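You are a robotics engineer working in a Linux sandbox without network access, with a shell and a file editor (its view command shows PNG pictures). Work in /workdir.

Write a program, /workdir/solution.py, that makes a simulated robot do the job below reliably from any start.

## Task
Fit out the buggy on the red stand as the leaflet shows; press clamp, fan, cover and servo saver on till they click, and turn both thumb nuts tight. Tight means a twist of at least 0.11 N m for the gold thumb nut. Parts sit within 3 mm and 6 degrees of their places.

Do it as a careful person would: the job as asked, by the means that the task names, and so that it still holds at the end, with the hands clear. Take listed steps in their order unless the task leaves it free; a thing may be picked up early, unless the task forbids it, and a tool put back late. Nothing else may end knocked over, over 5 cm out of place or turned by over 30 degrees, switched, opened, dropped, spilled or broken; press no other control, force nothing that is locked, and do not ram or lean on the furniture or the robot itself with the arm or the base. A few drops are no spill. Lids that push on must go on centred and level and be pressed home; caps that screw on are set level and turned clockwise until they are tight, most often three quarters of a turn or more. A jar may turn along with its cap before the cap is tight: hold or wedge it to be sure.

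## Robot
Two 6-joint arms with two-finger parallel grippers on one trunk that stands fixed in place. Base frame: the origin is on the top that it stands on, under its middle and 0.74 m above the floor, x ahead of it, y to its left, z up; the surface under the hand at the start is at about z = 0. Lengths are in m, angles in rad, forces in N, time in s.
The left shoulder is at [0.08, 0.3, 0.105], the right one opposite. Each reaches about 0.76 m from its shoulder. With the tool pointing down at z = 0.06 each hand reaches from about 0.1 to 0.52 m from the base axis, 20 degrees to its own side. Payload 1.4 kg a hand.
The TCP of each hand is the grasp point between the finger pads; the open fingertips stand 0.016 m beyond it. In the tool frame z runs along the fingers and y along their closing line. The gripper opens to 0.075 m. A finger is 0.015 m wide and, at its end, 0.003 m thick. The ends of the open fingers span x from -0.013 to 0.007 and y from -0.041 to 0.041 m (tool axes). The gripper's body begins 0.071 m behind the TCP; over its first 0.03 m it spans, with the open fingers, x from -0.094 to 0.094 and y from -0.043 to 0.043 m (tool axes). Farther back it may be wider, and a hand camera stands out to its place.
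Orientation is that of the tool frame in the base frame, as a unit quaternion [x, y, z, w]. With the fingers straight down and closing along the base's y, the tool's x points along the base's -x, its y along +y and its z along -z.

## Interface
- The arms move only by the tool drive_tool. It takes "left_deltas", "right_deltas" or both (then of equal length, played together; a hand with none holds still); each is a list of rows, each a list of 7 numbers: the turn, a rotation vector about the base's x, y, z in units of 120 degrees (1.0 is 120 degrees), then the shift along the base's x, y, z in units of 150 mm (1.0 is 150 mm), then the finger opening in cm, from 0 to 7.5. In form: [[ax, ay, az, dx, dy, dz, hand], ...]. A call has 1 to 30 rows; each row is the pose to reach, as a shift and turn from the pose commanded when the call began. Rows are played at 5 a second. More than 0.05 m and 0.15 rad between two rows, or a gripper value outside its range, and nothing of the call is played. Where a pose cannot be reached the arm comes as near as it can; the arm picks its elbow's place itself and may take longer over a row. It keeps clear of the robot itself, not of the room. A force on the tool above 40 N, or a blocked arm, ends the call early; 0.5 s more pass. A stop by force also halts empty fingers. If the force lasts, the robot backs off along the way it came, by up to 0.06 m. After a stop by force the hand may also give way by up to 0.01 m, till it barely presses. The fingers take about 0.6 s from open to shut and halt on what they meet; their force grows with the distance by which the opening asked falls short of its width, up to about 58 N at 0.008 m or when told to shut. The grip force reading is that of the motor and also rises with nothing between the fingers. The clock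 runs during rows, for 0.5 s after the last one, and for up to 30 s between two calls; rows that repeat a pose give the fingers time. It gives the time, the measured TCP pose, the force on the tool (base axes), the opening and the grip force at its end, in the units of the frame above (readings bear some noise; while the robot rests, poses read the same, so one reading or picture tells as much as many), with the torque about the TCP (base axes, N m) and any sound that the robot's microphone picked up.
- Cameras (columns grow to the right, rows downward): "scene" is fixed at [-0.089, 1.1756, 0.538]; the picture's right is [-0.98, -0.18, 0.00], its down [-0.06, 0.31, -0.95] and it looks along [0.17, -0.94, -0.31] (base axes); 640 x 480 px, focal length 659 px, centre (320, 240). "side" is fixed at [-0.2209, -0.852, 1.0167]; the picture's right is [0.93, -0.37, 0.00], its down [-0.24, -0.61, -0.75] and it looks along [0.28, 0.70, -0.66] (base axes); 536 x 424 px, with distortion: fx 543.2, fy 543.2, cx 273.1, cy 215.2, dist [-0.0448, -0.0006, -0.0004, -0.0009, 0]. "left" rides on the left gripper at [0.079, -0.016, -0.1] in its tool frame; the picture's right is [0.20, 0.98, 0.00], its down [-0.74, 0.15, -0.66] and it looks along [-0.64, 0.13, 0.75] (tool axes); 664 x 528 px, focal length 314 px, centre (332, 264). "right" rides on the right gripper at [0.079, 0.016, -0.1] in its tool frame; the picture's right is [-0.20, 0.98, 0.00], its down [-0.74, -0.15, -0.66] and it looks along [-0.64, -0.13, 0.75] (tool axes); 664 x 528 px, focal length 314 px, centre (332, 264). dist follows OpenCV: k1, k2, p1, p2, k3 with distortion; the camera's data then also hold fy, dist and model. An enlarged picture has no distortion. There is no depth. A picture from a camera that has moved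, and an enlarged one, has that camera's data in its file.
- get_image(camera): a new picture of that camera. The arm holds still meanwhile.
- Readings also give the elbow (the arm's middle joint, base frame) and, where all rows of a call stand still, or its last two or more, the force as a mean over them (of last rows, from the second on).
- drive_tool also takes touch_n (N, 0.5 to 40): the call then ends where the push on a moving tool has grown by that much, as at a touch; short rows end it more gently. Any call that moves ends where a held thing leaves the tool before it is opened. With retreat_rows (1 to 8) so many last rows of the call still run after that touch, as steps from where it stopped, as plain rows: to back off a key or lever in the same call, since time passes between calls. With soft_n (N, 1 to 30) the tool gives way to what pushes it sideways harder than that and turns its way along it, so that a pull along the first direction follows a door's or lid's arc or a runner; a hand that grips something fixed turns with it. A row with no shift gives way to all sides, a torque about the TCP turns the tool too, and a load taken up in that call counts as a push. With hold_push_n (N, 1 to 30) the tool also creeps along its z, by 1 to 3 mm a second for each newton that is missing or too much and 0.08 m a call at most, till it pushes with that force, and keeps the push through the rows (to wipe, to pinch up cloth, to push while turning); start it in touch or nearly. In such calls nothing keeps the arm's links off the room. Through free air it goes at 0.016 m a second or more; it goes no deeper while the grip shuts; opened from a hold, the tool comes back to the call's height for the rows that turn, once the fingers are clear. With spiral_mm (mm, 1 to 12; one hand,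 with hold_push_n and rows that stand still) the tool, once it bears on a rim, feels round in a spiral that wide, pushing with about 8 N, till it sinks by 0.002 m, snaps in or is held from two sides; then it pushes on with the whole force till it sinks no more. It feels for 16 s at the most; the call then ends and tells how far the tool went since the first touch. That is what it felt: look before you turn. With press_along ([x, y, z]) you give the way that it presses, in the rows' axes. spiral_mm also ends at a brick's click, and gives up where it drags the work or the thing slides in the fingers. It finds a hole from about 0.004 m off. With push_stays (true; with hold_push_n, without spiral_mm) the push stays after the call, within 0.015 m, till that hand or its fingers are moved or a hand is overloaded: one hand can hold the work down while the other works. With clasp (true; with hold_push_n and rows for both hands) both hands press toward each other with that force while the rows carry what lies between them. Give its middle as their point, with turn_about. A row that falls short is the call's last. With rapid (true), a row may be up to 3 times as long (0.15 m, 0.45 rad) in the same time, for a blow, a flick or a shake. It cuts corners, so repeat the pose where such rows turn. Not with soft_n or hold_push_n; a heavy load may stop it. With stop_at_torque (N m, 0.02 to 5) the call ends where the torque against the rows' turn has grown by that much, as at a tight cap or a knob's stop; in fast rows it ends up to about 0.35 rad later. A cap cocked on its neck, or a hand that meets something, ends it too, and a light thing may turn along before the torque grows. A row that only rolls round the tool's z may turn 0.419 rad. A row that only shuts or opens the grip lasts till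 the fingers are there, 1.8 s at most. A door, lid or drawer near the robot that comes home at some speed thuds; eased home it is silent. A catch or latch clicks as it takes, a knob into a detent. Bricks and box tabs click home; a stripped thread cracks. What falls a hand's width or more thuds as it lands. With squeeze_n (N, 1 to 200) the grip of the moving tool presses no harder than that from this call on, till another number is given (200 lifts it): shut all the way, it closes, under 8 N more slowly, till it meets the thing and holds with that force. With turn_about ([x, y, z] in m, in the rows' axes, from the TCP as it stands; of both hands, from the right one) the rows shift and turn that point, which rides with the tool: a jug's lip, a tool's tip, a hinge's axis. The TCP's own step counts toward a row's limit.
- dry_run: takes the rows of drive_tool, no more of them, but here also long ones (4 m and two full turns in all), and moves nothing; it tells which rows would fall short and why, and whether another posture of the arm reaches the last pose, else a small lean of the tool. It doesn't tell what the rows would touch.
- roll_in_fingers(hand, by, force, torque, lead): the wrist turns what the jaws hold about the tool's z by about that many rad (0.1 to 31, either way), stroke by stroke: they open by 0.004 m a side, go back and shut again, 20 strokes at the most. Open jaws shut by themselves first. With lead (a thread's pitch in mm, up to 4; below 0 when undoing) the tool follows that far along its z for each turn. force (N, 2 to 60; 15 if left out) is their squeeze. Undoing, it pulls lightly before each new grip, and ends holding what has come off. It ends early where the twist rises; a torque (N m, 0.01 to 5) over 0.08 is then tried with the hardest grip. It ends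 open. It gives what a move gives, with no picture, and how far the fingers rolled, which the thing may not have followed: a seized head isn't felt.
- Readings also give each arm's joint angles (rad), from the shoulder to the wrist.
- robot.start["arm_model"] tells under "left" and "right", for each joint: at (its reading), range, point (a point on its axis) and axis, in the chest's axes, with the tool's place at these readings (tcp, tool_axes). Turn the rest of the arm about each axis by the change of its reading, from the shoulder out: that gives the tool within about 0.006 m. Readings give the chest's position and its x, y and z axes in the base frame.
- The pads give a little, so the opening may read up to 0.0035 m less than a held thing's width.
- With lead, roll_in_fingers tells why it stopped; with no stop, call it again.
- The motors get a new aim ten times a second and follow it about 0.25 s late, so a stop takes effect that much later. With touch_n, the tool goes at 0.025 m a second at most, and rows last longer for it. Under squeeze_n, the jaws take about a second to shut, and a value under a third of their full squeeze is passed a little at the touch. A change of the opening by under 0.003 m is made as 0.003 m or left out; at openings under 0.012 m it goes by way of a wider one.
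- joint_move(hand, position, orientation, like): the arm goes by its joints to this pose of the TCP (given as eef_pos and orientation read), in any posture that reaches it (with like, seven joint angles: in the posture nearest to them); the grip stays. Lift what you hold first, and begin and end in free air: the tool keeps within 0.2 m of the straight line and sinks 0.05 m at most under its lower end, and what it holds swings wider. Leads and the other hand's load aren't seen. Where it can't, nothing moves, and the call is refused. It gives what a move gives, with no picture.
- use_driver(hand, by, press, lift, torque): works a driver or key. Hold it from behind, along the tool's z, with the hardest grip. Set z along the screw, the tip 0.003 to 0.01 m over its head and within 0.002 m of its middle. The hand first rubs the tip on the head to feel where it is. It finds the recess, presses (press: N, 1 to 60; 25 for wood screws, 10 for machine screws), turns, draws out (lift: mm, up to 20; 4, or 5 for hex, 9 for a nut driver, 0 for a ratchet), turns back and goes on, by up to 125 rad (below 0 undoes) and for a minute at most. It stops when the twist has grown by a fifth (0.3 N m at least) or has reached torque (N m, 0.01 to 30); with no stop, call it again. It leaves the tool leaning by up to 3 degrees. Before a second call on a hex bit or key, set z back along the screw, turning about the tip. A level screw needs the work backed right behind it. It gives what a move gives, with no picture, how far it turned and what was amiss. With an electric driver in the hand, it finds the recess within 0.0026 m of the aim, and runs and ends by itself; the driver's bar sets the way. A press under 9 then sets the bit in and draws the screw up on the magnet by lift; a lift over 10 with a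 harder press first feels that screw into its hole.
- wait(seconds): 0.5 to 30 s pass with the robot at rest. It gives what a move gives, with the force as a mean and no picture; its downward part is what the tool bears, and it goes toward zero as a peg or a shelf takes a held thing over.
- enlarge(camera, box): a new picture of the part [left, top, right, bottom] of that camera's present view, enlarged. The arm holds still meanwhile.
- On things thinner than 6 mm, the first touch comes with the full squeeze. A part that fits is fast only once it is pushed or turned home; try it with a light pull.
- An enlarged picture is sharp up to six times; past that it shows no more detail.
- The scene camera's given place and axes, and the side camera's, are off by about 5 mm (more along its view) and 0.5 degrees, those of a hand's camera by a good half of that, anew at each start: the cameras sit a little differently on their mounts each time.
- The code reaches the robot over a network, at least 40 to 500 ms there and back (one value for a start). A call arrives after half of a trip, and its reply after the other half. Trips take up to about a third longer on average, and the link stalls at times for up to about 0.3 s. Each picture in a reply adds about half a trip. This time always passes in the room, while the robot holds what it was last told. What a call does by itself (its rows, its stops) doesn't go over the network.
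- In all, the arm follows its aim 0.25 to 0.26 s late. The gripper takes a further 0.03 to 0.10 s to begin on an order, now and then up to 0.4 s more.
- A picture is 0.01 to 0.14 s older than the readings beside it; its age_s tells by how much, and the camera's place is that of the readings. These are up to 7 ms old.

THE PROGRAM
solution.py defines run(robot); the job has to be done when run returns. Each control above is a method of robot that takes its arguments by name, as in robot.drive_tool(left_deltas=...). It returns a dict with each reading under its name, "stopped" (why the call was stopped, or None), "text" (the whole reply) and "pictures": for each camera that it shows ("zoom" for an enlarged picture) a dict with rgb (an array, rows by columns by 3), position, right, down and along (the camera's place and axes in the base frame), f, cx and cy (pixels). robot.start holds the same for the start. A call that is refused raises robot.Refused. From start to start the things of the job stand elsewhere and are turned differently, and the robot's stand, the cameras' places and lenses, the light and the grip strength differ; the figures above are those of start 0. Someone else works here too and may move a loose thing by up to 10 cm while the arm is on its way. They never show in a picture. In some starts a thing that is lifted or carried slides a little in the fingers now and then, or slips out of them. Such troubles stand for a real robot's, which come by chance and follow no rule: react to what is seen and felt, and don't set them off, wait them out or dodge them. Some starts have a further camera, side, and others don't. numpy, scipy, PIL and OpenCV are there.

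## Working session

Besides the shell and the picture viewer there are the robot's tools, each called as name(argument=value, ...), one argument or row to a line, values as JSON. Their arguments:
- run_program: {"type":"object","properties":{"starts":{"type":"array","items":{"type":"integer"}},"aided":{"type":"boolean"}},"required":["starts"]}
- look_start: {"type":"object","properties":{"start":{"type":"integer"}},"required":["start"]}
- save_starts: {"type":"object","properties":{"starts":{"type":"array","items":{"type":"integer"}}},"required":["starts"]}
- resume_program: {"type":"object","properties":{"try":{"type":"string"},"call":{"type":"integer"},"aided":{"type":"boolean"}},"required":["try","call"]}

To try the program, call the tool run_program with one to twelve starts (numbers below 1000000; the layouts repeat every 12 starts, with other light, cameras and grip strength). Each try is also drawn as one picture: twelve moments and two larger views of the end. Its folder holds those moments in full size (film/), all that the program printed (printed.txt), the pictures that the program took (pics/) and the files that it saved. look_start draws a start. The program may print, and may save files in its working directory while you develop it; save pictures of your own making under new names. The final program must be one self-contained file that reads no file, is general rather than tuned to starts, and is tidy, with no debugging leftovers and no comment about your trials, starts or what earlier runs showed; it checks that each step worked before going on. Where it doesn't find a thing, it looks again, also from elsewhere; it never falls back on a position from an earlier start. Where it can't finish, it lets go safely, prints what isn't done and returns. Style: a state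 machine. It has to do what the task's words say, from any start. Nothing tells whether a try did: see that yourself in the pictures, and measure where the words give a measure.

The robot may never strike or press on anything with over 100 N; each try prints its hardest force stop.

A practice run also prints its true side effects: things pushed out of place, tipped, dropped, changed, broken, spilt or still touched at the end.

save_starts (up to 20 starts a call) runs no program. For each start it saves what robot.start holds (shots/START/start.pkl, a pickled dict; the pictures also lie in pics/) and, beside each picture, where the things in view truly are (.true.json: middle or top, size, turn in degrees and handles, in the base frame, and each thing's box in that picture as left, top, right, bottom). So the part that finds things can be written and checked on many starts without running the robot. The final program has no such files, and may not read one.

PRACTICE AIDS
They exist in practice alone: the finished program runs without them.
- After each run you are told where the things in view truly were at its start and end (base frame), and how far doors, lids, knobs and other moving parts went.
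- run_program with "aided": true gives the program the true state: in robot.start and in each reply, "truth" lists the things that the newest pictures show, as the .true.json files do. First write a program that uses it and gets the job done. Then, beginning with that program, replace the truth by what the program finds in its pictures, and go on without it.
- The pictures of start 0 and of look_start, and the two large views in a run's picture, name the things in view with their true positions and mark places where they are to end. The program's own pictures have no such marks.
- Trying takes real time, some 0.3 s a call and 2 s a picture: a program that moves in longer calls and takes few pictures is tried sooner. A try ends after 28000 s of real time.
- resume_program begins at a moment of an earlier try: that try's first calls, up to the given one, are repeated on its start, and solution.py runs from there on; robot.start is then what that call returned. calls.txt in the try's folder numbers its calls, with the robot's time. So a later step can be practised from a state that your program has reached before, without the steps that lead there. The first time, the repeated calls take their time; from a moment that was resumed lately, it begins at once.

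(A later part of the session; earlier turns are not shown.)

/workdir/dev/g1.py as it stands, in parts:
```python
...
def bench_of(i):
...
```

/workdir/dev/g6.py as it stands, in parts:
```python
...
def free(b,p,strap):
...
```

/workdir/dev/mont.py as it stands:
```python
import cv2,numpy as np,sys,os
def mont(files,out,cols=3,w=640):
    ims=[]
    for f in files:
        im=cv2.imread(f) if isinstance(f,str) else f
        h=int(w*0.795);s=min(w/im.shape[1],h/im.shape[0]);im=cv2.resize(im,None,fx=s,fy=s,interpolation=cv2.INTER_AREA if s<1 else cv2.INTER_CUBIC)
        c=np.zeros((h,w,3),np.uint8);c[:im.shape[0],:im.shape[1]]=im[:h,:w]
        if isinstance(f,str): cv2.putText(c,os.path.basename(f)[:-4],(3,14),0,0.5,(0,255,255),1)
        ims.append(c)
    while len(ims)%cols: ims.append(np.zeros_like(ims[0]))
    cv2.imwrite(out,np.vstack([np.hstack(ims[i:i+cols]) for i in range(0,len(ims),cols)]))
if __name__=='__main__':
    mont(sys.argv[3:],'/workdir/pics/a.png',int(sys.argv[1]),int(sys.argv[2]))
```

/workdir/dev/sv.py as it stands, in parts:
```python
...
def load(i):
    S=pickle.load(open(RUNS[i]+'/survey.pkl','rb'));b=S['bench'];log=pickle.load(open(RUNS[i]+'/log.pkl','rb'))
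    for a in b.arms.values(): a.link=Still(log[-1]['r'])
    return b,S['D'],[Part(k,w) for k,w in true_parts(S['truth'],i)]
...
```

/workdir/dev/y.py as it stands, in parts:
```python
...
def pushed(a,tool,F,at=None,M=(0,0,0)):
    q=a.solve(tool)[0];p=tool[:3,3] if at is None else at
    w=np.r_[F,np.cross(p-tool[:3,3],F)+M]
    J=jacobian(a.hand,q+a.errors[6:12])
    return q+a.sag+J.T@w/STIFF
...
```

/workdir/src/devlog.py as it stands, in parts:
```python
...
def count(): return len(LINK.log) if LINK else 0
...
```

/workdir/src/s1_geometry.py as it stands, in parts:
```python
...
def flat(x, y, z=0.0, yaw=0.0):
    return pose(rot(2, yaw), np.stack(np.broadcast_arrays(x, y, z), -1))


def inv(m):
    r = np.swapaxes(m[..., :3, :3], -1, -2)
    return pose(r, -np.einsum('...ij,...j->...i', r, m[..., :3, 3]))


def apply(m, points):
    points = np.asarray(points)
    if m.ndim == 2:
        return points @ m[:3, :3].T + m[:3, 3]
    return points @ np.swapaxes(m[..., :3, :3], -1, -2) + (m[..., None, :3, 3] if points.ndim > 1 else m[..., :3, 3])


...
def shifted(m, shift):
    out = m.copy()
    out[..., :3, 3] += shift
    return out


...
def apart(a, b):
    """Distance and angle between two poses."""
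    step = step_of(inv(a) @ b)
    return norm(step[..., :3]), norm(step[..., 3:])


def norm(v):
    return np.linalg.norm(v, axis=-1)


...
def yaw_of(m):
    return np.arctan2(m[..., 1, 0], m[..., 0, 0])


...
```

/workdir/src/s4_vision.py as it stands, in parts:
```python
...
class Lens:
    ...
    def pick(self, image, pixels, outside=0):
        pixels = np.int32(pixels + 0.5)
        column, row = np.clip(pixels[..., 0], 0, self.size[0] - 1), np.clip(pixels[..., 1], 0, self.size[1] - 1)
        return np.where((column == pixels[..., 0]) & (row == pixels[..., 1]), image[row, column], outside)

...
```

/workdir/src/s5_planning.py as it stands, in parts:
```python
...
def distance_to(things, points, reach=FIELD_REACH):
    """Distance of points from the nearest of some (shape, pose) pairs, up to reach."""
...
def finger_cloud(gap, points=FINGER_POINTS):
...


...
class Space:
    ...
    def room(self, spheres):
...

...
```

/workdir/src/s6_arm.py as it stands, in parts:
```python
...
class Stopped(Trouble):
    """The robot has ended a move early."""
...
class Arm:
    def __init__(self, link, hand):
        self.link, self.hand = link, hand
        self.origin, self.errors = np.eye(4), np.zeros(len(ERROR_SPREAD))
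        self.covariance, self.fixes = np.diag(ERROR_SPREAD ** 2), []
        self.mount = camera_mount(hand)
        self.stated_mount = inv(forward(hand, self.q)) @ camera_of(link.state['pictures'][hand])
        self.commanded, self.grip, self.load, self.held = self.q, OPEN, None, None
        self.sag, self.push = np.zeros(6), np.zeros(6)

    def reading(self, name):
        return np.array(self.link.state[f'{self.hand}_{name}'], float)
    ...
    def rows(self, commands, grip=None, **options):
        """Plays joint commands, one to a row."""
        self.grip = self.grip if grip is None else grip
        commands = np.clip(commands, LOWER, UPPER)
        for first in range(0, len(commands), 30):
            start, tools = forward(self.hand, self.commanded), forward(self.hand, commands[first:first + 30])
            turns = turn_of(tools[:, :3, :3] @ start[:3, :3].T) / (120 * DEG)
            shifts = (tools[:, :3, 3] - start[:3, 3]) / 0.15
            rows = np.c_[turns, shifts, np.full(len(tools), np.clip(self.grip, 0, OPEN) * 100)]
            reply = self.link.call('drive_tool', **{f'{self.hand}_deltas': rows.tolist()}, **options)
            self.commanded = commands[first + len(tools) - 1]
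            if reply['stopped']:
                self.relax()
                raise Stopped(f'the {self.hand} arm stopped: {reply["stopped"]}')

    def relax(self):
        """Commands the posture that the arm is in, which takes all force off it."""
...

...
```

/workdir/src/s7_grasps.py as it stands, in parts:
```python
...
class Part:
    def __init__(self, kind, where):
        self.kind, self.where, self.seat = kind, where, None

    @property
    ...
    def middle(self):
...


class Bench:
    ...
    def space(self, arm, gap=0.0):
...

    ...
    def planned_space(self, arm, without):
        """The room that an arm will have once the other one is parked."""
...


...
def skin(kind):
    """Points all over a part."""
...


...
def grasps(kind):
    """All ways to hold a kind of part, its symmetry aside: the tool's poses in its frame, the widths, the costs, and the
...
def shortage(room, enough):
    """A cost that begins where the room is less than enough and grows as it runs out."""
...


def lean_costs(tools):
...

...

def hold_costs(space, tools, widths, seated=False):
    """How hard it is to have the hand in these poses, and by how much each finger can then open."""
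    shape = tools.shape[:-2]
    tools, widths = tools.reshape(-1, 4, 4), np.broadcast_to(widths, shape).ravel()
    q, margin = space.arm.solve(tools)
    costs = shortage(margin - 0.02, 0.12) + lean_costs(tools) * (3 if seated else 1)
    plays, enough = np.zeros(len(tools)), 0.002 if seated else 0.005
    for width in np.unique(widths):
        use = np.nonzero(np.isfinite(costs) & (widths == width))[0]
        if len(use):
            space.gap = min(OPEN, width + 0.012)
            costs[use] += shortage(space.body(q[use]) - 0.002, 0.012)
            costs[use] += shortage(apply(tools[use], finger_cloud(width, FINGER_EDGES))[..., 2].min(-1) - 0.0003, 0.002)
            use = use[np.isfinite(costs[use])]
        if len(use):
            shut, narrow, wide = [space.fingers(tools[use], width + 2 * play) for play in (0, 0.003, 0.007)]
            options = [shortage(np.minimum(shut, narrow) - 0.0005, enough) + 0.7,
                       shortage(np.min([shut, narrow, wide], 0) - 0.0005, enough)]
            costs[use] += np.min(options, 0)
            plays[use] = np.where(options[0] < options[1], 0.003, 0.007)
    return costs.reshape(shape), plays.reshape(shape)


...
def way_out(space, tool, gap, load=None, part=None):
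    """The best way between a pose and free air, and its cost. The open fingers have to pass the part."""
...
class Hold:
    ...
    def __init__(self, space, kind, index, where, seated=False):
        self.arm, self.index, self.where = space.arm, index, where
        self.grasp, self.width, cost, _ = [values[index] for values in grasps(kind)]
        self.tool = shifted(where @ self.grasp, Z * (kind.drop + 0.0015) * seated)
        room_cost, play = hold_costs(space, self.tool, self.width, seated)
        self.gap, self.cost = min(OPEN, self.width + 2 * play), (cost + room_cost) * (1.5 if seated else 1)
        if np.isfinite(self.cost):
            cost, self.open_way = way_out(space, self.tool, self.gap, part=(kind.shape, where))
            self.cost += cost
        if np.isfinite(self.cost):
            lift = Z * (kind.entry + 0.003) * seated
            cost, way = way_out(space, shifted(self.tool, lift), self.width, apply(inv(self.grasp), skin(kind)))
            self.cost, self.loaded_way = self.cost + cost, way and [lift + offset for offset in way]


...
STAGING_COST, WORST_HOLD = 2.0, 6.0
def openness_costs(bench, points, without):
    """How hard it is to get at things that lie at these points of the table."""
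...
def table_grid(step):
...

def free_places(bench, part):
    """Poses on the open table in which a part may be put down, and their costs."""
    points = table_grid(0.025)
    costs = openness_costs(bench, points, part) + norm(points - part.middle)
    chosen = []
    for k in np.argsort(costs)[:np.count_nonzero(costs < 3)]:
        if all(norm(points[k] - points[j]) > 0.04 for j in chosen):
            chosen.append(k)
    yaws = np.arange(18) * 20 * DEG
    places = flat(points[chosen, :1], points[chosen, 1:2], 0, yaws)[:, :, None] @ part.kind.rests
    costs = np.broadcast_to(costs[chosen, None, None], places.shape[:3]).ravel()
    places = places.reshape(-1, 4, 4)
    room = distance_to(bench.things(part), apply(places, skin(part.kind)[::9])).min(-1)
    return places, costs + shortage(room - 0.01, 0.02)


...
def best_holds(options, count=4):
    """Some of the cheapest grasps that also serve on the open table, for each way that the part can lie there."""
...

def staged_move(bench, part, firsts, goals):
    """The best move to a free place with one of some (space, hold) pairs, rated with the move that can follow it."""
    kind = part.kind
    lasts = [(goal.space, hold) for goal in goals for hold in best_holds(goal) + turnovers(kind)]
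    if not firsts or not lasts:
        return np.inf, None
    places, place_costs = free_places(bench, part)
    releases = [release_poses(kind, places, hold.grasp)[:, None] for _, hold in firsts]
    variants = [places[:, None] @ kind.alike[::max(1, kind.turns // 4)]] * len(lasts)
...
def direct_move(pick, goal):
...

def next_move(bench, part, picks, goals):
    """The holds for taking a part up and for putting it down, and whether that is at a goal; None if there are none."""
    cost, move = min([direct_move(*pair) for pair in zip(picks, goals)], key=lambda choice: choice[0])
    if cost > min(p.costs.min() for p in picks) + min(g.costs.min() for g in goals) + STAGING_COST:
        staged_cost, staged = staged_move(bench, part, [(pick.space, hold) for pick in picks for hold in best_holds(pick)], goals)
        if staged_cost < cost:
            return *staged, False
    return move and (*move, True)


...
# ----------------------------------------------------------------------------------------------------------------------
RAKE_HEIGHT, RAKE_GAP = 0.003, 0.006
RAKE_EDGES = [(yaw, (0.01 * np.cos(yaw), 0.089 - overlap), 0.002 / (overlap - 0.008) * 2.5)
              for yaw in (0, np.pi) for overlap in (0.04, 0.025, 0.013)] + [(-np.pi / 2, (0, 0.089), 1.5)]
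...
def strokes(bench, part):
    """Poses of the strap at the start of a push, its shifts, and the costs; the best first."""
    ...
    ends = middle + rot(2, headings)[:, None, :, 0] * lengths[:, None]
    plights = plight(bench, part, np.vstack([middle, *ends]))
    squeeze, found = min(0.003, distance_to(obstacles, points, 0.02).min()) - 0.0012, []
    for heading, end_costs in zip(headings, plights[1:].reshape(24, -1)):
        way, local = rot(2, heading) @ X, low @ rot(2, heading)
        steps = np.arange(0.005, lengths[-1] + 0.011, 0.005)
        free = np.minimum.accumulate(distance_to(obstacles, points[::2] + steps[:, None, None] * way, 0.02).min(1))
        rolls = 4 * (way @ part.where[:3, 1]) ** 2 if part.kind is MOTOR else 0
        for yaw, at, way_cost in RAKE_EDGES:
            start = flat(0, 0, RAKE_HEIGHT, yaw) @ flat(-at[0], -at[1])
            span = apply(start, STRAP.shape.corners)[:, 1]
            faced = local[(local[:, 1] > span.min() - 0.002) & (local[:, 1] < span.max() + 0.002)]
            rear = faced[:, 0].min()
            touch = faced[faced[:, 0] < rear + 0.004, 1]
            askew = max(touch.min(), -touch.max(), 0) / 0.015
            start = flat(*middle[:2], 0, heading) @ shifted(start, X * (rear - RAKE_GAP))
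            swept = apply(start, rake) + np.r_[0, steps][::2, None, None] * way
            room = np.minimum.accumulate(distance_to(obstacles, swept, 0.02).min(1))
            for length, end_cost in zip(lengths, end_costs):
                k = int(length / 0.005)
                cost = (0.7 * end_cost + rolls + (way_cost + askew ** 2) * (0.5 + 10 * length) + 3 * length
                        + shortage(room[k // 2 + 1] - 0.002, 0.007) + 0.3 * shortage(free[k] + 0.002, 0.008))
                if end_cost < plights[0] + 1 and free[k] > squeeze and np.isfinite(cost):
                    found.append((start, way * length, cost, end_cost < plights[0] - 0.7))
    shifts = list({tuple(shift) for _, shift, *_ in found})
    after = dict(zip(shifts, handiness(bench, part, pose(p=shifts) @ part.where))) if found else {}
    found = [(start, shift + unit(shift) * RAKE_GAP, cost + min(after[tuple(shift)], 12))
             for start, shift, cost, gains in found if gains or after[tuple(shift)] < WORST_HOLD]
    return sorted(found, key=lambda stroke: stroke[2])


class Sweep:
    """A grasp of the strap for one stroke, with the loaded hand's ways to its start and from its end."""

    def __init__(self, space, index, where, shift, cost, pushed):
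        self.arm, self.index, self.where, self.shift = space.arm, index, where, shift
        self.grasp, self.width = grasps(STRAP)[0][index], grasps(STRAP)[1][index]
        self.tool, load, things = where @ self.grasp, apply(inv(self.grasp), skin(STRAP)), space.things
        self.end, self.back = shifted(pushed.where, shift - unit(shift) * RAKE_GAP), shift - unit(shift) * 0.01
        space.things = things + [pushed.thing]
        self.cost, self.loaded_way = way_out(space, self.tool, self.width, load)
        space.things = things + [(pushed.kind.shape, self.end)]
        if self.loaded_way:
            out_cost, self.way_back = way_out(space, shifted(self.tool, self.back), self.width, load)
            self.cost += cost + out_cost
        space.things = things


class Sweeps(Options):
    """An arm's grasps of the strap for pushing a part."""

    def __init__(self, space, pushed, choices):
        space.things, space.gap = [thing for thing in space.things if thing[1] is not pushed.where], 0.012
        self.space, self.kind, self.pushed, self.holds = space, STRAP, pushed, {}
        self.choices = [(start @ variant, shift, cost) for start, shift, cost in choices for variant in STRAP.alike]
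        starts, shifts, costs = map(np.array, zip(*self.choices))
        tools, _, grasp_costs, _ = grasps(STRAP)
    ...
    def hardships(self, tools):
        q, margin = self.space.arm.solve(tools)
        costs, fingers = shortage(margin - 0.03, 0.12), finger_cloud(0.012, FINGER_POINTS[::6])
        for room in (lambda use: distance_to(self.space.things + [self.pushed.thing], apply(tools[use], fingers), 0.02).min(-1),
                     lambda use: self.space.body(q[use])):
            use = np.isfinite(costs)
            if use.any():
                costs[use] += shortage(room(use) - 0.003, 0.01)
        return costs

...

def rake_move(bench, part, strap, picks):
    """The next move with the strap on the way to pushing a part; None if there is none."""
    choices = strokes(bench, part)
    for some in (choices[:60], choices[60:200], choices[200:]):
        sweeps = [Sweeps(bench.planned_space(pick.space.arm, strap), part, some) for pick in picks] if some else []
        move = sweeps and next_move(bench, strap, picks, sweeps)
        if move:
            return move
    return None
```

```bash
cd /workdir && cat src/s10_finder.py
```

```text
from s9_handling import *  # DEV
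from devtruth import judge  # DEV

# ----------------------------------------------------------------------------------------------------------------------
# The table: how high unknown things may stand on it
# ----------------------------------------------------------------------------------------------------------------------
CELL = 0.008


class Table:
    def __init__(self, base):
        """Till the table is seen, all ahead of the arms' feet counts as piled up, and more so towards the back."""
        grid = np.stack(np.meshgrid(np.arange(-0.16, 0.8, CELL), np.arange(-0.85, 0.9, CELL), 0, indexing='ij'), -1)[:, :, 0]
        ahead = grid[..., 0]
        self.base, self.corner, self.cells = base, grid[0, 0], apply(base, grid)
        self.heights = np.where(ahead > 0.14, np.clip(0.12 + 2.2 * (ahead - 0.47), 0.12, 0.5), 0)
        self.bare, self.beyond = np.zeros((2,) + ahead.shape, bool)
        reach = np.min([norm((grid - arm_base(hand))[..., :2]) for hand in HANDS], 0)
        self.within_reach = self.cells[(ahead > -0.05) & (reach < 0.62)]

    def clutter(self):
        solid = np.where(self.heights < 0.025, ndimage.grey_opening(self.heights, (3, 3)), self.heights)
        return Relief(self.corner, CELL, solid), self.base

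    def lower(self, cells, heights):
        self.heights[cells] = np.minimum(self.heights[cells], heights)
        vars(self).pop('clutter', None)

    def carve(self, record):
        """Nothing stands where the line of sight to bare wood passes."""
        wood = cv2.erode(np.uint8(record.colours & colour_bit('wood') > 0), np.ones((5, 5)))
        _, labels, sizes, _ = cv2.connectedComponentsWithStats(wood)
        wood = (sizes[labels, cv2.CC_STAT_AREA] > 1200) & (labels > 0)
        seen, up = np.float32(apply(inv(record.camera), self.cells)), np.float32(record.camera[2, :3])
        self.bare |= record.pick(wood, record.project(seen), False)
        cells, levels = self.heights > 0, np.arange(0, record.camera[2, 3], CELL, dtype=np.float32)
        free = record.pick(wood, record.project(seen[cells, None] + levels[:, None] * up), False)
        self.lower(cells, np.where(free, levels, np.inf).min(1))

    def trim(self):
        """Nothing stands beyond the table's edges."""
        ends = [np.nonzero(self.bare.sum(axis) > 5)[0][[0, -1]] for axis in (1, 0)]
        self.beyond[:] = True
        self.beyond[tuple(slice(first + 2, last - 1) for first, last in ends)] = False
        self.lower(self.beyond, 0)

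    def lean_back(self):
        """The wall that seems to stand behind the buggy is the leaflet's easel, which leans back by 30 degrees."""
        deep = ndimage.binary_opening(self.heights > 0.1, np.ones((10, 1)))
        fronts, columns = deep.argmax(0), np.arange(deep.shape[1])
        middle = (np.abs(self.cells[fronts, columns, 1]) < 0.13) & deep.any(0)
        if middle.sum() > 20:
            line = np.polyval(stats.siegelslopes(fronts[middle], columns[middle]), columns)
            runs = ndimage.label(ndimage.binary_closing(deep.any(0) & (fronts > line - 2.5), np.ones(8)))[0]
            depth = (np.arange(len(deep))[:, None] - line) * CELL
            easel = (runs == np.median(runs[middle])) & (runs > 0) & (depth > -2 * CELL)
            self.lower(easel, np.clip(0.02 + 1.8 * depth[easel], 0.015, 0.3))

    def backdrop(self, record):
        """What shows beyond the table's edges is as good a background for a part as the wood."""
        pixels = np.stack(np.meshgrid(*[np.arange(0, size, 4) + 1.5 for size in record.size]), -1)
        eye = inv(self.base) @ record.camera
        rays = record.rays(pixels) @ eye[:3, :3].T
        index = (eye[:3, 3] + rays * eye[2, 3] / np.maximum(-rays[..., 2:], 0.01) - self.corner)[..., :2] / CELL
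        off = ndimage.map_coordinates(np.uint8(self.beyond), np.moveaxis(index, -1, 0), order=0, mode='nearest')
        off = cv2.resize(off, record.size.tolist(), interpolation=cv2.INTER_NEAREST)
        record.colours = record.colours | off * (record.colours > 0) * np.int32(colour_bit('backdrop'))

    def account_for(self, shape, where, margin):
        """A known thing is no clutter."""
        local = apply(inv(where), self.cells + Z * apply(where, shape.middle)[2])
        cells = norm(np.maximum(np.maximum(shape.low - local, local - shape.high), 0)) < margin
        self.bare |= cells
        self.lower(cells, 0)

    def openness(self, points):
        """How far the bare table reaches round some points."""
        index = (apply(inv(self.base), points) - self.corner)[:, :2].T / CELL
        return ndimage.map_coordinates(ndimage.distance_transform_edt(ndimage.binary_closing(self.bare)), index, order=1) * CELL


# ----------------------------------------------------------------------------------------------------------------------
# Finding the buggy and the parts
# ----------------------------------------------------------------------------------------------------------------------
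SMALL_LENS = Lens(LENS[2] / 3, LENS[:2] / 3, np.int32(LENS[:2] / 1.5))
KIT_RANGE = 0.46


@functools.cache
def buggy_marks():
    """Points of each of the buggy's telling colours that show from above."""
    points, normals, colours = BUGGY.surface(10 * MM)
    eye, random = 10 * Z, np.random.default_rng(0)
    shown = (normals[:, 2] > 0.7) & (BUGGY.cast(eye, unit(points - eye))[0] > norm(points - eye) - 0.001)
    return {name: np.float32(random.choice(points[shown & (colours == COLOUR_NAMES.index(name))], 30))
            for name in ('blue', 'stand', 'black', 'plate')}


def buggy_guess(record, cells, random):
    """The pose on the table at which a picture shows all the buggy's colours best, after its score."""
    gaps = {name: cv2.distanceTransform(np.uint8(record.colours & colour_bit(name) == 0), cv2.DIST_L2, 3).clip(0, 999)
            for name in buggy_marks()}
    places = np.c_[random.choice(cells, 40000)[:, :2], random.uniform(0, 2 * np.pi, 40000)]
    for leeway in (0.05, 0.035, 0.02, 0.012, 0.012):
        local, scores = np.float32(inv(record.camera) @ flat(places[:, 0], places[:, 1], 0, places[:, 2])), 1
        for name, marks in buggy_marks().items():
            nearness = np.where(record.colours > 0, np.exp(-(gaps[name] / (leeway * record.f)) ** 2), 0.3)
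            scores = scores * record.pick(nearness, record.project(apply(local, marks)), 0.3).mean(1)
        best = places[np.argsort(-scores)[:150]]
        places = (best[:, None] + random.normal(size=(150, 40, 3)) * leeway * np.array([0.25, 0.25, 2.5])).reshape(-1, 3)
    return scores.max(), flat(*best[0, :2], 0, best[0, 2])


def find_buggy(bench):
    """Looks down on one stretch of the table after another; gives an arm that has seen the buggy, and the buggy's pose."""
    for (ahead, aside), arm in itertools.product(((0.3, 0.15), (0.3, 0.35), (0.3, 0), (0.42, 0.2), (0.2, 0.5)), bench.arms.values()):
        target = np.array([ahead, aside * SIDE[arm.hand], 0])
        patch = bench.table.within_reach[norm(bench.table.within_reach - target) < 0.2][::7]
        _, able, q = best_view(bench, [arm], patch, np.ones(len(patch)), [0.34, 0.38], [60, 70, 80], 0.05)
        if able:
            bench.travel(arm, q, OPEN)
            sight = arm.look()
            record = Record(sight.views[0], sight.camera, bench.screens(sight.camera, sight.views[0], arm, sight.q))
            score, where = buggy_guess(record, bench.table.within_reach, bench.random)
            note('buggy guess', arm.hand, score, where[:2, 3] * 1000, yaw_of(where) / DEG)  # DEV
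            if score > 0.14:
                return arm, where
    raise Trouble('the buggy is not to be seen')


@functools.cache
def patterns(kind):
    return [Pattern(kind.shape, rest, kind.turns) for rest in kind.rests[:2]]


def clearness(camera, lens, screened, points):
    """How well points show in a picture, from 0 to 1."""
    seen = apply(inv(camera), points)
    steepness = (camera[2, 3] - points[:, 2]) / norm(seen)
    return (1 - lens.pick(screened, lens.project(seen), 1)) * np.clip(2.4 - 4 * norm(seen), 0, 1) * (0.6 + 0.4 * steepness)


def best_view(bench, arms, points, worth, distances, elevations, margin=0.03):
    """The arm and the posture from which the most of some points show, and the worth of those that do."""
    targets, choices = bench.random.choice(points, 200, p=worth / worth.sum()), [(0, 0, None, None)]
    for arm in arms:
        for q in free_views(bench, arm, targets, distances, elevations, margin, 60):
            camera = arm.tool(q) @ arm.mount
            gain = worth @ clearness(camera, SMALL_LENS, bench.screens(camera, SMALL_LENS, arm, q), points)
            choices.append((gain / (4 + joint_span(q - arm.q)), gain, arm, q))
    return max(choices, key=lambda choice: choice[0])[1:]


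class Finder:
    """Looks over the table for the parts that are not accounted for."""

    def __init__(self, bench):
        self.bench, cells = bench, bench.table.within_reach
        self.cells = cells[(norm(cells) < KIT_RANGE) & (BUGGY.distance(cells) > 0.005)]
        self.forget()

    def forget(self, near=None):
        """Begins anew, as things have moved; they are looked for first near a given point."""
        self.records, self.inspected, self.looks = [], [], np.zeros(len(self.cells))
        self.interest = np.ones(len(self.cells)) if near is None else 0.3 + 8 * np.exp(-(norm(self.cells - near * (1, 1, 0)) / 0.12) ** 2)

    def missing(self):
        return [kind for kind in KIT if sum(part.kind is kind for part in self.bench.parts) < len(kind.seats)]

    def record(self, sight, view):
        screened = self.bench.screens(sight.camera, view, sight.arm, sight.q)
        record = Record(view, sight.camera, cv2.dilate(screened, np.ones((5, 5))))
        self.bench.table.backdrop(record)
        return record

    def trim(self):
        self.bench.table.trim()
        self.bench.table.lean_back()
        for record in self.records:
            self.bench.table.backdrop(record)

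    def keep(self, sight):
        record = self.record(sight, sight.views[0])
        self.records.append(record)
        self.looks += clearness(record.camera, record, np.uint8(record.colours == 0), self.cells + Z * 0.006)
        self.bench.table.carve(record)

    def visit(self, arm, q, detail=None):
        self.bench.travel(arm, q, OPEN)
        sight = arm.look([None] if detail is None else [None, zoom_on(arm, detail)])
        fit_buggy(self.bench, sight)
        self.keep(sight)
        return sight

    def explore(self, least, enough=1.8):
        """Takes the view that shows the most of what has been seen the least; tells whether there was one worth taking."""
        worth = self.interest * np.maximum(1 - self.looks / enough, 0) ** 2
        worth *= np.where((np.abs(self.cells[:, :2]) < BUGGY.high[:2] + 0.02).all(1), 5, 1)
        if not worth.any():
            return False
        gain, arm, q = best_view(self.bench, self.bench.arms.values(), self.cells[worth > 0] + Z * 0.006, worth[worth > 0],
                                 [0.2, 0.26, 0.33, 0.42], [15, 22, 30, 45, 60, 75, 88])
        note('explore', gain, worth.sum())  # DEV
        if gain > least:
            self.visit(arm, q)
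        return gain > least

    def has_room(self, kind, where):
        """Whether a part could lie there, for all that is known."""
        things = self.bench.fixtures() + [part.thing for part in self.bench.parts]
        return distance_to(things, apply(where, skin(kind)[::3])).min() > -0.004

    def guesses(self):
        """Where the missing parts seem to lie, the clearest first: score, kind and pose."""
        found = [(score, kind, where) for kind in self.missing() for pattern in patterns(kind)
                 for score, where in pattern.best(pattern.likely(self.cells, self.records), self.records, 5)]
        return sorted(found, key=lambda guess: -guess[0])

    def follow_up(self, least, tries, proof):
        """Has a close look at each guess that is clear enough, unless that spot has had its tries."""
        before = list(self.inspected)
        for score, kind, where in self.guesses():
            middle = apply(where, kind.shape.middle)
            had, fresh = [sum(norm(middle - spot) < 0.015 for spot in spots) for spots in (before, self.inspected[len(before):])]
            if score > least and kind in self.missing() and had < tries and not fresh and self.has_room(kind, where):
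                self.inspected.append(middle)
                note('guess', kind.name, score, middle[:2] * 1000)  # DEV
                self.inspect(kind, where, proof)

    def inspect(self, kind, where, proof):
        """Looks closely at a spot where a part may lie, and adds what lies there to the bench if that is clear enough."""
        points = apply(where, skin(kind))[::5]
        distances = np.array([0.15, 0.19, 0.24]) + kind.shape.radius / 2
        _, arm, q = best_view(self.bench, self.bench.arms.values(), points, np.ones(len(points)), distances, [15, 25, 35, 50, 65])
        if arm:
            score, part = self.identify(self.visit(arm, q, corners_round(kind, where, 0.025)), Part(kind, where))
            note('identified', score, part and part.kind.name)  # DEV
            if score > proof:
                self.bench.parts.append(part)
                self.bench.table.account_for(*part.thing, 0.012 + 0.5 * part.kind.shape.high[2])

    def identify(self, sight, guess):
        """The missing part that a close view shows best near a guess, after its score."""
        records = [self.record(sight, sight.views[-1])]
        near = self.cells[norm(self.cells - guess.middle * (1, 1, 0)) < 0.012 + guess.kind.shape.radius / 6]
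        found = sorted([(score, kind, where) for kind in self.missing() for pattern in patterns(kind)
                        for score, where in pattern.best(near, records, 1) if self.has_room(kind, where)], key=lambda f: -f[0])
        found = [f for f in found[:6] if f[0] > max(0.2, 0.7 * found[0][0])]
        pattern = max(patterns(guess.kind), key=lambda pattern: pattern.rest[2, :3] @ guess.where[2, :3])
        place = np.r_[guess.middle[:2], yaw_of(guess.where @ inv(pattern.rest))]
        best = 0, None
        for score, kind, where in found + [(pattern.scores(place[None], records)[0], guess.kind, guess.where)]:
            part = Part(kind, where)
            if np.sqrt(score) > best[0]:
                fit = fit_part(self.bench, sight, part, [0.004, 0.004, 0.001, 0.006, 0.006, 0.15], 0.015)
                part.where = resting(kind, sight.camera @ fit.where)
                judge(part, score, fit)  # DEV
                best = max(best, (np.sqrt(score) * fit.score * min(1, fit.points / 60), part), key=lambda choice: choice[0])
        return best
```

```bash
cd /workdir && cat dev/g7.py dev/ck.py dev/m.py src/devlog.py src/devtruth.py dev/dry.py; python - <<'E'
import sys;sys.path[:0]=['dev','src']
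from g1 import *
for L in (0,8,3):
    b=bench_of(L);print(L,[(p.kind.name[:6],*(p.middle[:2]*1000).round().astype(int).tolist(),round(yaw_of(p.where)/DEG)) for p in b.parts])
E
```

```text
"""height maps of the carved tables, in the buggy's frame (x up the page is away from the robot)"""
from g1 import *
def draw(b,s=.8,extra=None):
    x,y=np.meshgrid(np.arange(.42,-.34,-.001/s),np.arange(.42,-.42,-.001/s),indexing='ij');P=np.stack([x,y,0*x],-1);T=b.table
    ix=np.moveaxis((apply(inv(T.base),P)-T.corner)[...,:2]/CELL,-1,0);H=ndimage.map_coordinates(T.heights,ix,order=0)
    im=cv2.applyColorMap(np.uint8(np.clip(H/.3,0,1)*255),cv2.COLORMAP_JET);im[H<.004]=255
    if extra is not None: im[H<.004]=extra(P[H<.004])
    def px(p): return np.int32(np.c_[(.42-p[:,1])*1000*s,(.42-p[:,0])*1000*s])
    for (sh,w),c in [(t,(90,90,90)) for t in b.fixtures()]+[(p.thing,(200,0,200)) for p in b.parts]:
        for so in sh.solids: cv2.polylines(im,[cv2.convexHull(px(apply(w,so)))],True,c,1)
    return im
if __name__=='__main__':
    cv2.imwrite('/workdir/pics/a.png',np.hstack([draw(bench_of(i)) for i in eval(sys.argv[1])]))
"""offline loading of a checkpoint: ck('025/ck376') -> job-like object with a still link"""
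from r import *
class Still:
    def __init__(s,state): s.state=state;s.clicks=0
def ck(path):
    f=glob.glob('/workdir/runs/'+path.replace('/','*/')+'.pkl')[0];D=pickle.load(open(f,'rb'));n=int(path.split('ck')[-1])
    log=pickle.load(open(os.path.dirname(f)+'/log.pkl','rb'));job=Aided.__new__(Aided)
    if isinstance(D,Bench): job.bench=D
    else: job.__dict__.update(D[0] if isinstance(D[0],dict) else D[0].__dict__)
    for a in job.bench.arms.values(): a.link=Still(log[n-1]['r'])
    return job
import sys,glob,cv2
sys.path.insert(0,'/workdir/dev')
from mont import mont
n=int(sys.argv[1]);fs=sys.argv[2:];ims=[]
for f in fs:
    im=cv2.imread(f);cv2.putText(im,f.split('/')[-1][:24],(5,22),0,.7,(0,255,255),2);ims.append(im)
mont(ims,'/workdir/pics/a.png',n,min(664,1920//n))
"""development log: note() goes to out.txt in the run's folder, show() saves a fit"""
import numpy as np, time, sys
F=None;LINK=None;T0=time.time();PICS=True
def fmt(v):
    if isinstance(v,np.ndarray) and v.ndim==0: v=v.item()
    if isinstance(v,np.ndarray): return '['+' '.join(fmt(x) for x in v)+']'
    if isinstance(v,(float,np.floating)): return f'{v:.2f}'.rstrip('0').rstrip('.') if abs(v)<3 else f'{v:.1f}'
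    return str(v)
def count(): return len(LINK.log) if LINK else 0
def note(*a):
    if F: print(count(),f'{time.time()-T0:.0f}s',*map(fmt,a),file=F,flush=True)
def show(fit,tag=''):
    if F and F is not sys.stdout and PICS and fit.matches:
        import cv2
        from t2 import drawfit,bright
        v=fit.matches[-1][0].view
        cv2.imwrite(f'fit{count():04d}{tag.replace(" ","_")}.jpg',drawfit(bright(v.rgb),fit,v),[1,80])
"""truth from aided runs, for the development log only"""
from s7_grasps import *
import devlog
KEY={'silver':MOTOR,'clamp':CLAMP,'orange':CONTROLLER,'fan':FAN,'purple':RECEIVER,'clear':COVER,'banded':SERVO,'saver':SAVER,'pack':PACK,'strap':STRAP,'gold':NUT}
MID={MOTOR:(4.6,0,18),CLAMP:(0,0,17),CONTROLLER:(0,0,11.5),FAN:(0,0,5.5),RECEIVER:(0,0,8),COVER:(0,0,9.5),SERVO:(0,0,21),SAVER:(0,8.5,6),PACK:(0,0,12),STRAP:(0,0,7),NUT:(0,0,6)}
def kind_of(t): return next((v for n,v in KEY.items() if n in t['name']),None) if 'size' in t else None
def versus(part,where):
    """believed middle minus true middle, in the chassis' frame"""
    L=devlog.LINK
    if not L or not getattr(L,'truth',None): return
    m=apply(where,np.array(MID[part.kind])*MM);O=inv(L.chassis)
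    c=[(apply(O,t['centre']),t) for t in L.truth if kind_of(t) is part.kind]
    if c:
        p,t=min(c,key=lambda x:norm(x[0]-m));yaw=t['yaw']+(0 if part.kind is MOTOR else 90)-yaw_of(L.chassis)/DEG
        note('   truth',part.kind.name,'at',p*1000,'yaw',wrap(yaw,360.),'tilt',t.get('tilt'),'| error',(m-p)*1000,wrap(yaw_of(where)/DEG-yaw,360/part.kind.turns))
def nut_truth(arc):
    L=devlog.LINK
    if not L or not getattr(L,'truth',None): return ''
    c=[(apply(inv(L.chassis),t['centre']),t) for t in L.truth if kind_of(t) is NUT]
    if not c: return ''
    p,t=min(c,key=lambda x:norm(x[0]-arc[0][:3,3]));return f"truth {(p*1000).round()} yaw {t['yaw']} tilt {t.get('tilt')}"
def judge(part,score,fit):
    """a candidate against all the truth seen so far"""
    L=devlog.LINK
    if not L or not getattr(L,'seen',None): return note('   cand',part.kind.name,score,fit.score,fit.points)
    from x import true_parts
    T=[w for k,w in true_parts(list(L.seen.values()),L.start) if k is part.kind];s='FALSE'
    for w in T:
        d=apply(part.where,part.kind.shape.middle)-apply(w,part.kind.shape.middle);a=min(apart(part.where@v,w)[1] for v in part.kind.alike)/DEG
        if norm(d)<.02: s=('TRUE' if a<12 or part.kind is NUT else 'TURNED')+' '+devlog.fmt(d[:2]*1000)+' %.0f'%a
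    note('   cand',part.kind.name.replace(' ','_'),score,fit.score,fit.points,s)
"""runs solution.py against a start's saved readings till its first call, to catch slips of the pen"""
import sys,os,pickle
i=sys.argv[1];os.makedirs(f'/tmp/dry_start{i}',exist_ok=True);os.chdir(f'/tmp/dry_start{i}')
class R:
    Refused=KeyError;start=pickle.load(open(f'/workdir/shots/{int(i)%12}/start.pkl','rb'))
    def __getattr__(s,n): print('first call:',n);sys.stdout.flush();os._exit(0)
g={};exec(open('/workdir/solution.py').read(),g);g['run'](R());print(open('out.txt').read() if os.path.exists('out.txt') else '')
0 [('motor', 174, -174, 143), ('clamp', 114, -296, 60), ('speed ', 163, 176, 34), ('fan', 56, 169, -175), ('receiv', 5, 146, -56), ('cover', -86, 205, 172), ('servo', -252, 86, -27), ('servo ', 87, 218, 35), ('pack', -134, -129, -120), ('strap', -85, -230, 87), ('thumb ', 30, 252, -122), ('thumb ', -16, -128, 0)]
8 [('motor', 117, -157, 67), ('clamp', 209, -266, -30), ('speed ', 104, 203, 131), ('fan', -201, 138, -82), ('receiv', 114, 277, -54), ('cover', -143, -148, -157), ('servo', 144, -12, 173), ('servo ', 114, 132, 84), ('pack', 20, -190, 20), ('strap', -133, -243, 71), ('thumb ', -95, 8, 79), ('thumb ', 7, -288, 3)]
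3 [('motor', 172, 31, -179), ('clamp', 286, -191, 154), ('speed ', 42, 118, -43), ('fan', 162, 134, -54), ('receiv', 92, 185, -7), ('cover', -209, 112, 145), ('servo', -111, 176, -89), ('servo ', -174, 22, -105), ('pack', 28, -179, 138), ('strap', -121, -158, -172), ('thumb ', 103, -30, 90), ('thumb ', 143, -155, 38)]
```

```bash
cd /workdir && python dev/g7.py "[0,8]" && cp pics/a.png pics/b.png && python dev/m.py 2 shots/8/pics/000_scene.png shots/3/pics/000_scene.png shots/8/pics/000_left.png shots/3/pics/000_right.png; ls shots/8/pics
```

```text
000_left.json
000_left.png
000_left.true.json
000_right.json
000_right.png
000_right.true.json
000_scene.json
000_scene.png
000_scene.true.json
000_side.json
000_side.png
000_side.true.json
```

View /workdir/pics/b.png

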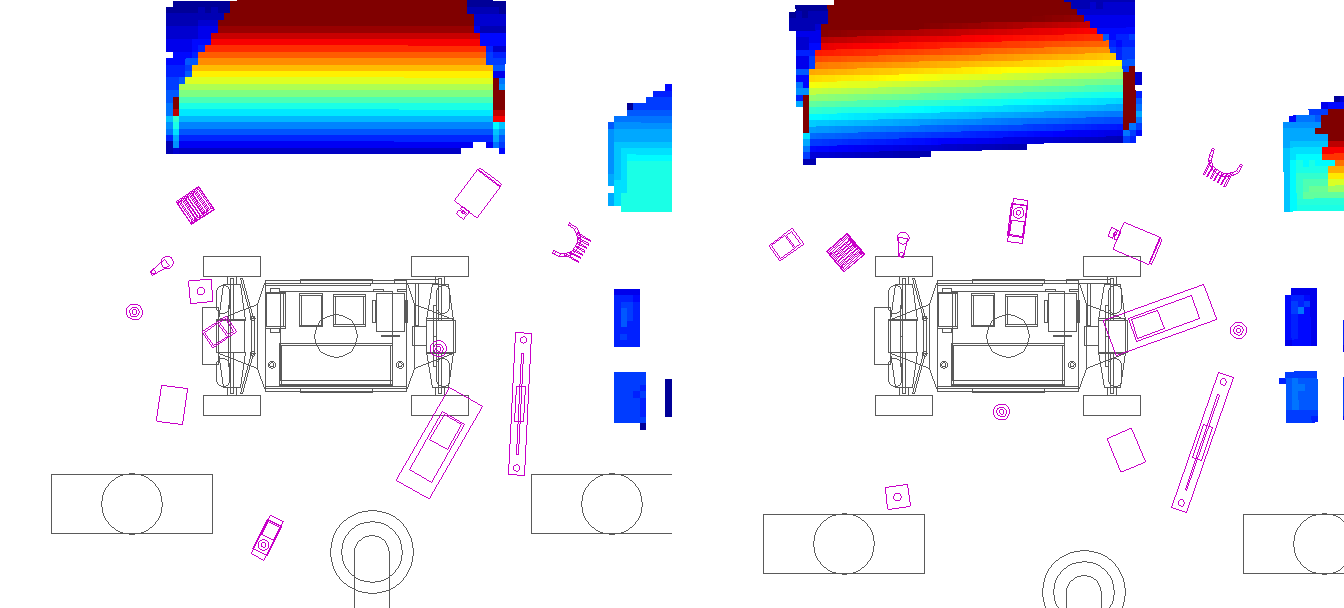

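```bash
cd /workdir && mkdir -p bak && cp -r src bak/src_ctx6 && python - <<'E'
import re
p='src/s7_grasps.py';s=open(p).read()
def rep(a,b,c=1):
    global s
    assert s.count(a)>=1,a
    s=s.replace(a,b) if c==0 else s.replace(a,b,c)
rep('''        self.kind, self.where, self.seat = kind, where, None
''','''        self.kind, self.where, self.seat = kind, where, None
''')
rep('''    costs = shortage(margin - 0.02, 0.12) + lean_costs(tools) * (3 if seated else 1)
''','''    costs = shortage(margin - 0.02, 0.12) + lean_costs(tools) * (3 if seated else 1) + failure_costs(space.arm, tools)
''')
rep('''def hold_costs(space''','''def failure_costs(arm, tools):
    """Poses like those in which something has gone wrong are the last to be tried again."""
    gaps = [apart(failed, tools) for failed in arm.failures]
    return sum(3 * np.exp(-(distance / 0.03) ** 2 - (angle / 0.35) ** 2) for distance, angle in gaps)


def hold_costs(space''')
rep('''        self.arm, self.index, self.where = space.arm, index, where
        self.grasp, self.width, cost''','''        self.arm, self.index, self.where, self.seated = space.arm, index, where, seated
        self.grasp, self.width, cost''')
rep('''def free_places(bench, part):
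    """Poses on the open table in which a part may be put down, and their costs."""
    points = table_grid(0.025)
    costs = openness_costs(bench, points, part) + norm(points - part.middle)
''','''def free_places(bench, part, away):
    """Poses on the open table, well away from some points, in which a part may be put down, and their costs."""
    points = table_grid(0.025)
    costs = openness_costs(bench, points, part) + norm(points - part.middle)
    costs += sum(shortage(norm((points - point)[:, :2]) - 0.12, 0.08) for point in away)
''')
rep("np.count_nonzero(costs < 3)]","np.count_nonzero(costs < costs.min() + 3)]")
rep("def staged_move(bench, part, firsts, goals):","def staged_move(bench, part, firsts, goals, away=()):")
rep("free_places(bench, part)\n    releases","free_places(bench, part, away)\n    releases")
rep('''def next_move(bench, part, picks, goals):
    """The holds for taking a part up and for putting it down, and whether that is at a goal; None if there are none."""
    cost, move = min([direct_move(*pair) for pair in zip(picks, goals)], key=lambda choice: choice[0])
    if cost > min(p.costs.min() for p in picks) + min(g.costs.min() for g in goals) + STAGING_COST:
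        staged_cost, staged = staged_move(bench, part, [(pick.space, hold) for pick in picks for hold in best_holds(pick)], goals)
        if staged_cost < cost:
            return *staged, False
    return move and (*move, True)
''','''def first_holds(picks):
    return [(pick.space, hold) for pick in picks for hold in best_holds(pick)]


def next_move(bench, part, picks, goals, away=()):
    """The cost of bringing a part to a goal, and the holds for taking it up and for putting it down next, if there are any."""
    moves = [direct_move(*pair) for pair in zip(picks, goals)]
    if min(cost for cost, _ in moves) > min(p.costs.min() for p in picks) + min(g.costs.min() for g in goals) + STAGING_COST:
        moves.append(staged_move(bench, part, first_holds(picks), goals, away))
    return min(moves, key=lambda choice: choice[0])
''')
rep("RAKE_HEIGHT, RAKE_GAP = 0.003, 0.006","RAKE_HEIGHTS, RAKE_GAP = (0.003, 0.0075), 0.006")
rep('''        for yaw, at, way_cost in RAKE_EDGES:
            start = flat(0, 0, RAKE_HEIGHT, yaw) @''','''        for yaw, at, way_cost in RAKE_EDGES:
            start = flat(0, 0, RAKE_HEIGHTS[0], yaw) @''')
rep('''            room = np.minimum.accumulate(distance_to(obstacles, swept, 0.02).min(1))
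            for length, end_cost in zip(lengths, end_costs):
                k = int(length / 0.005)
                cost = (0.7 * end_cost + rolls + (way_cost + askew ** 2) * (0.5 + 10 * length) + 3 * length
                        + shortage(room[k // 2 + 1] - 0.002, 0.007) + 0.3 * shortage(free[k] + 0.002, 0.008))
                if end_cost < plights[0] + 1 and free[k] > squeeze and np.isfinite(cost):
                    found.append((start, way * length, cost, end_cost < plights[0] - 0.7))
''','''            rises = np.subtract(RAKE_HEIGHTS, RAKE_HEIGHTS[0])
            rooms = np.minimum.accumulate([distance_to(obstacles, swept + Z * rise, 0.02).min(1) for rise in rises], 1)
            room_costs = shortage(rooms - 0.001, 0.007) + rises[:, None] * 200
            for length, end_cost in zip(lengths, end_costs):
                k = int(length / 0.005)
                level = room_costs[:, k // 2 + 1].argmin()
                cost = (0.7 * end_cost + rolls + (way_cost + askew ** 2) * (0.5 + 10 * length) + 3 * length
                        + room_costs[level, k // 2 + 1] + 0.3 * shortage(free[k] + 0.002, 0.008))
                if end_cost < plights[0] + 1 and free[k] > squeeze and np.isfinite(cost):
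                    found.append((shifted(start, Z * rises[level]), way * length, cost, end_cost < plights[0] - 0.7))
''')
a=s.index('class Sweep:');b=s.index('class Sweeps(')
s=s[:a]+'''class Sweep:
    """A grasp of the strap for one stroke, with the loaded hand's way to its start."""

    def __init__(self, space, index, where, shift, cost, pushed):
        self.arm, self.index, self.where, self.shift, self.pushed = space.arm, index, where, shift, pushed
        self.grasp, self.width = grasps(STRAP)[0][index], grasps(STRAP)[1][index]
        self.tool, things = where @ self.grasp, space.things
        space.things = things + [pushed.thing]
        way_cost, self.loaded_way = way_out(space, self.tool, self.width, apply(inv(self.grasp), skin(STRAP)))
        self.cost, space.things = cost + way_cost, things


'''+s[b:]
rep("costs, fingers = shortage(margin - 0.03, 0.12), finger_cloud(0.012, FINGER_POINTS[::6])","costs, fingers = shortage(margin - 0.03, 0.12) + failure_costs(self.space.arm, tools), finger_cloud(0.012, FINGER_POINTS[::6])")
a=s.index('def rake_move(')
s=s[:a]+'''def rake_move(bench, part, strap, picks):
    """The cost of pushing a part, and the holds for the next move with the strap on the way to that, if there are any."""
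    choices = strokes(bench, part)
    for some in filter(None, (choices[:60], choices[60:200], choices[200:])):
        sweeps = [Sweeps(bench.planned_space(pick.space.arm, strap), part, some) for pick in picks]
        cost, move = next_move(bench, strap, picks, sweeps, [part.middle])
        if move:
            return cost, move
    return np.inf, None
'''
open(p,'w').write(s)

p='src/s6_arm.py';s=open(p).read()
rep('''        self.sag, self.push = np.zeros(6), np.zeros(6)

''','''        self.sag, self.push, self.failures = np.zeros(6), np.zeros(6), []

''')
rep('''            if reply['stopped']:
                self.relax()
                raise Stopped(f'the {self.hand} arm stopped: {reply["stopped"]}')
''','''            if reply['stopped'] or 'out of reach' in reply['text']:
                self.relax()
                raise Stopped(f'the {self.hand} arm stopped: {reply["stopped"] or "a pose was out of reach"}')
''')
open(p,'w').write(s)
E
grep -h REACH runs/*/out.txt | cut -c1-200 | head -20; grep -h HEARD runs/*/out.txt | cut -d' ' -f3- | cut -c1-150 | sort | uniq -c | sort -rn | head -20; grep -n "def apart" -A6 src/s1_geometry.py
```

```text
      3    HEARD snap None
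      1    HEARD [] stopped in row 6 (left hand): the held thing left the tool; the commanded pose is now the measured one
      1    HEARD ['heard: snap'] None
      1    HEARD None the jaws are shut, and hold nothing
      1    HEARD None the grip shut on nothing
      1    HEARD None stopped in row 5 (left hand): the torque grew by the amount asked; the commanded pose is now the measured one
      1    HEARD None stopped in row 3 (left hand): the torque grew by the amount asked; the commanded pose is now the measured one
91:def apart(a, b):
92-    """Distance and angle between two poses."""
93-    step = step_of(inv(a) @ b)
94-    return norm(step[..., :3]), norm(step[..., 3:])
95-
96-
97-def norm(v):
```

```bash
cd /workdir && grep -l "shut" runs/*/out.txt; python - <<'E'
import pickle,glob,collections,re
seen=collections.Counter()
for f in sorted(glob.glob('runs/0[12]*/log.pkl')):
    try: L=pickle.load(open(f,'rb'))
    except Exception as e: continue
    for e in L:
        if not isinstance(e,dict) or 'r' not in e: continue
        t=e['r'].get('text','')
        l=t.split('\n')[0]
        k=e['name']+': '+re.sub(r'[-\d.]+','#',l)[:260]
        if seen[k]==0: print(f.split('/')[1],k)
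        seen[k]+=1
E
```

```text
runs/024_start11/out.txt
runs/025_start11/out.txt
010_start7 drive_tool: clock: #
010_start7 get_image: taken
010_start7 enlarge: # times; it has an f, cx and cy of its own
010_start7 wait: clock: #
012_start7 joint_move: clock: #
024_start11 roll_in_fingers: clock: #
```

```bash
cd /workdir && python - <<'E'
import pickle,glob,collections,re
seen=collections.Counter()
for f in sorted(glob.glob('runs/0[123]*/log.pkl')):
    try: L=pickle.load(open(f,'rb'))
    except Exception as e: continue
    for e in L:
        if not isinstance(e,dict) or 'r' not in e: continue
        t=e['r'].get('text','')
        for l in t.split('\n'):
            if re.match(r'^(left_|right_|clock|chest|truth)',l): continue
            k=e['name']+': '+re.sub(r'[-\d.]+','#',l)[:200]
            k=k.replace('left','H').replace('right','H')
            if seen[k]==0 and len(seen)<40: print(f.split('/')[1],k)
            seen[k]+=1
E
```

```text
010_start7 drive_tool: H joints allow a turn about the tool's z of: [#, #]
010_start7 get_image: taken
010_start7 enlarge: # times; it has an f, cx and cy of its own
011_start7 drive_tool: the H tool went since the first touch: [#, #, #]
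015_start1 drive_tool: stopped in row # (H hand): the held thing H the tool; the commanded pose is now the measured one
016_start1 drive_tool: heard: snap
018_start1 drive_tool: H hand out of reach, approached as far as the arm can: row # (row #: the arm would meet the robot's body; short by # m and # rad)
018_start1 drive_tool: H hand out of reach, approached as far as the arm can: row # (row #: joint # at its end (# is at the shoulder); short by # m and # rad)
018_start1 drive_tool: H hand out of reach, approached as far as the arm can: row # (row #: joint #, # at its end (# is at the shoulder); short by # m and # rad)
024_start11 roll_in_fingers: fingers rolled: #
024_start11 roll_in_fingers: strokes: #
024_start11 roll_in_fingers: stopped: the grip shut on nothing
024_start11 roll_in_fingers: stopped: the jaws are shut, and hold nothing
028_start11 drive_tool: stopped in row # (H hand): the torque grew by the amount asked; the commanded pose is now the measured one
032_start23 drive_tool: head pan, tilt: [#, #]
```

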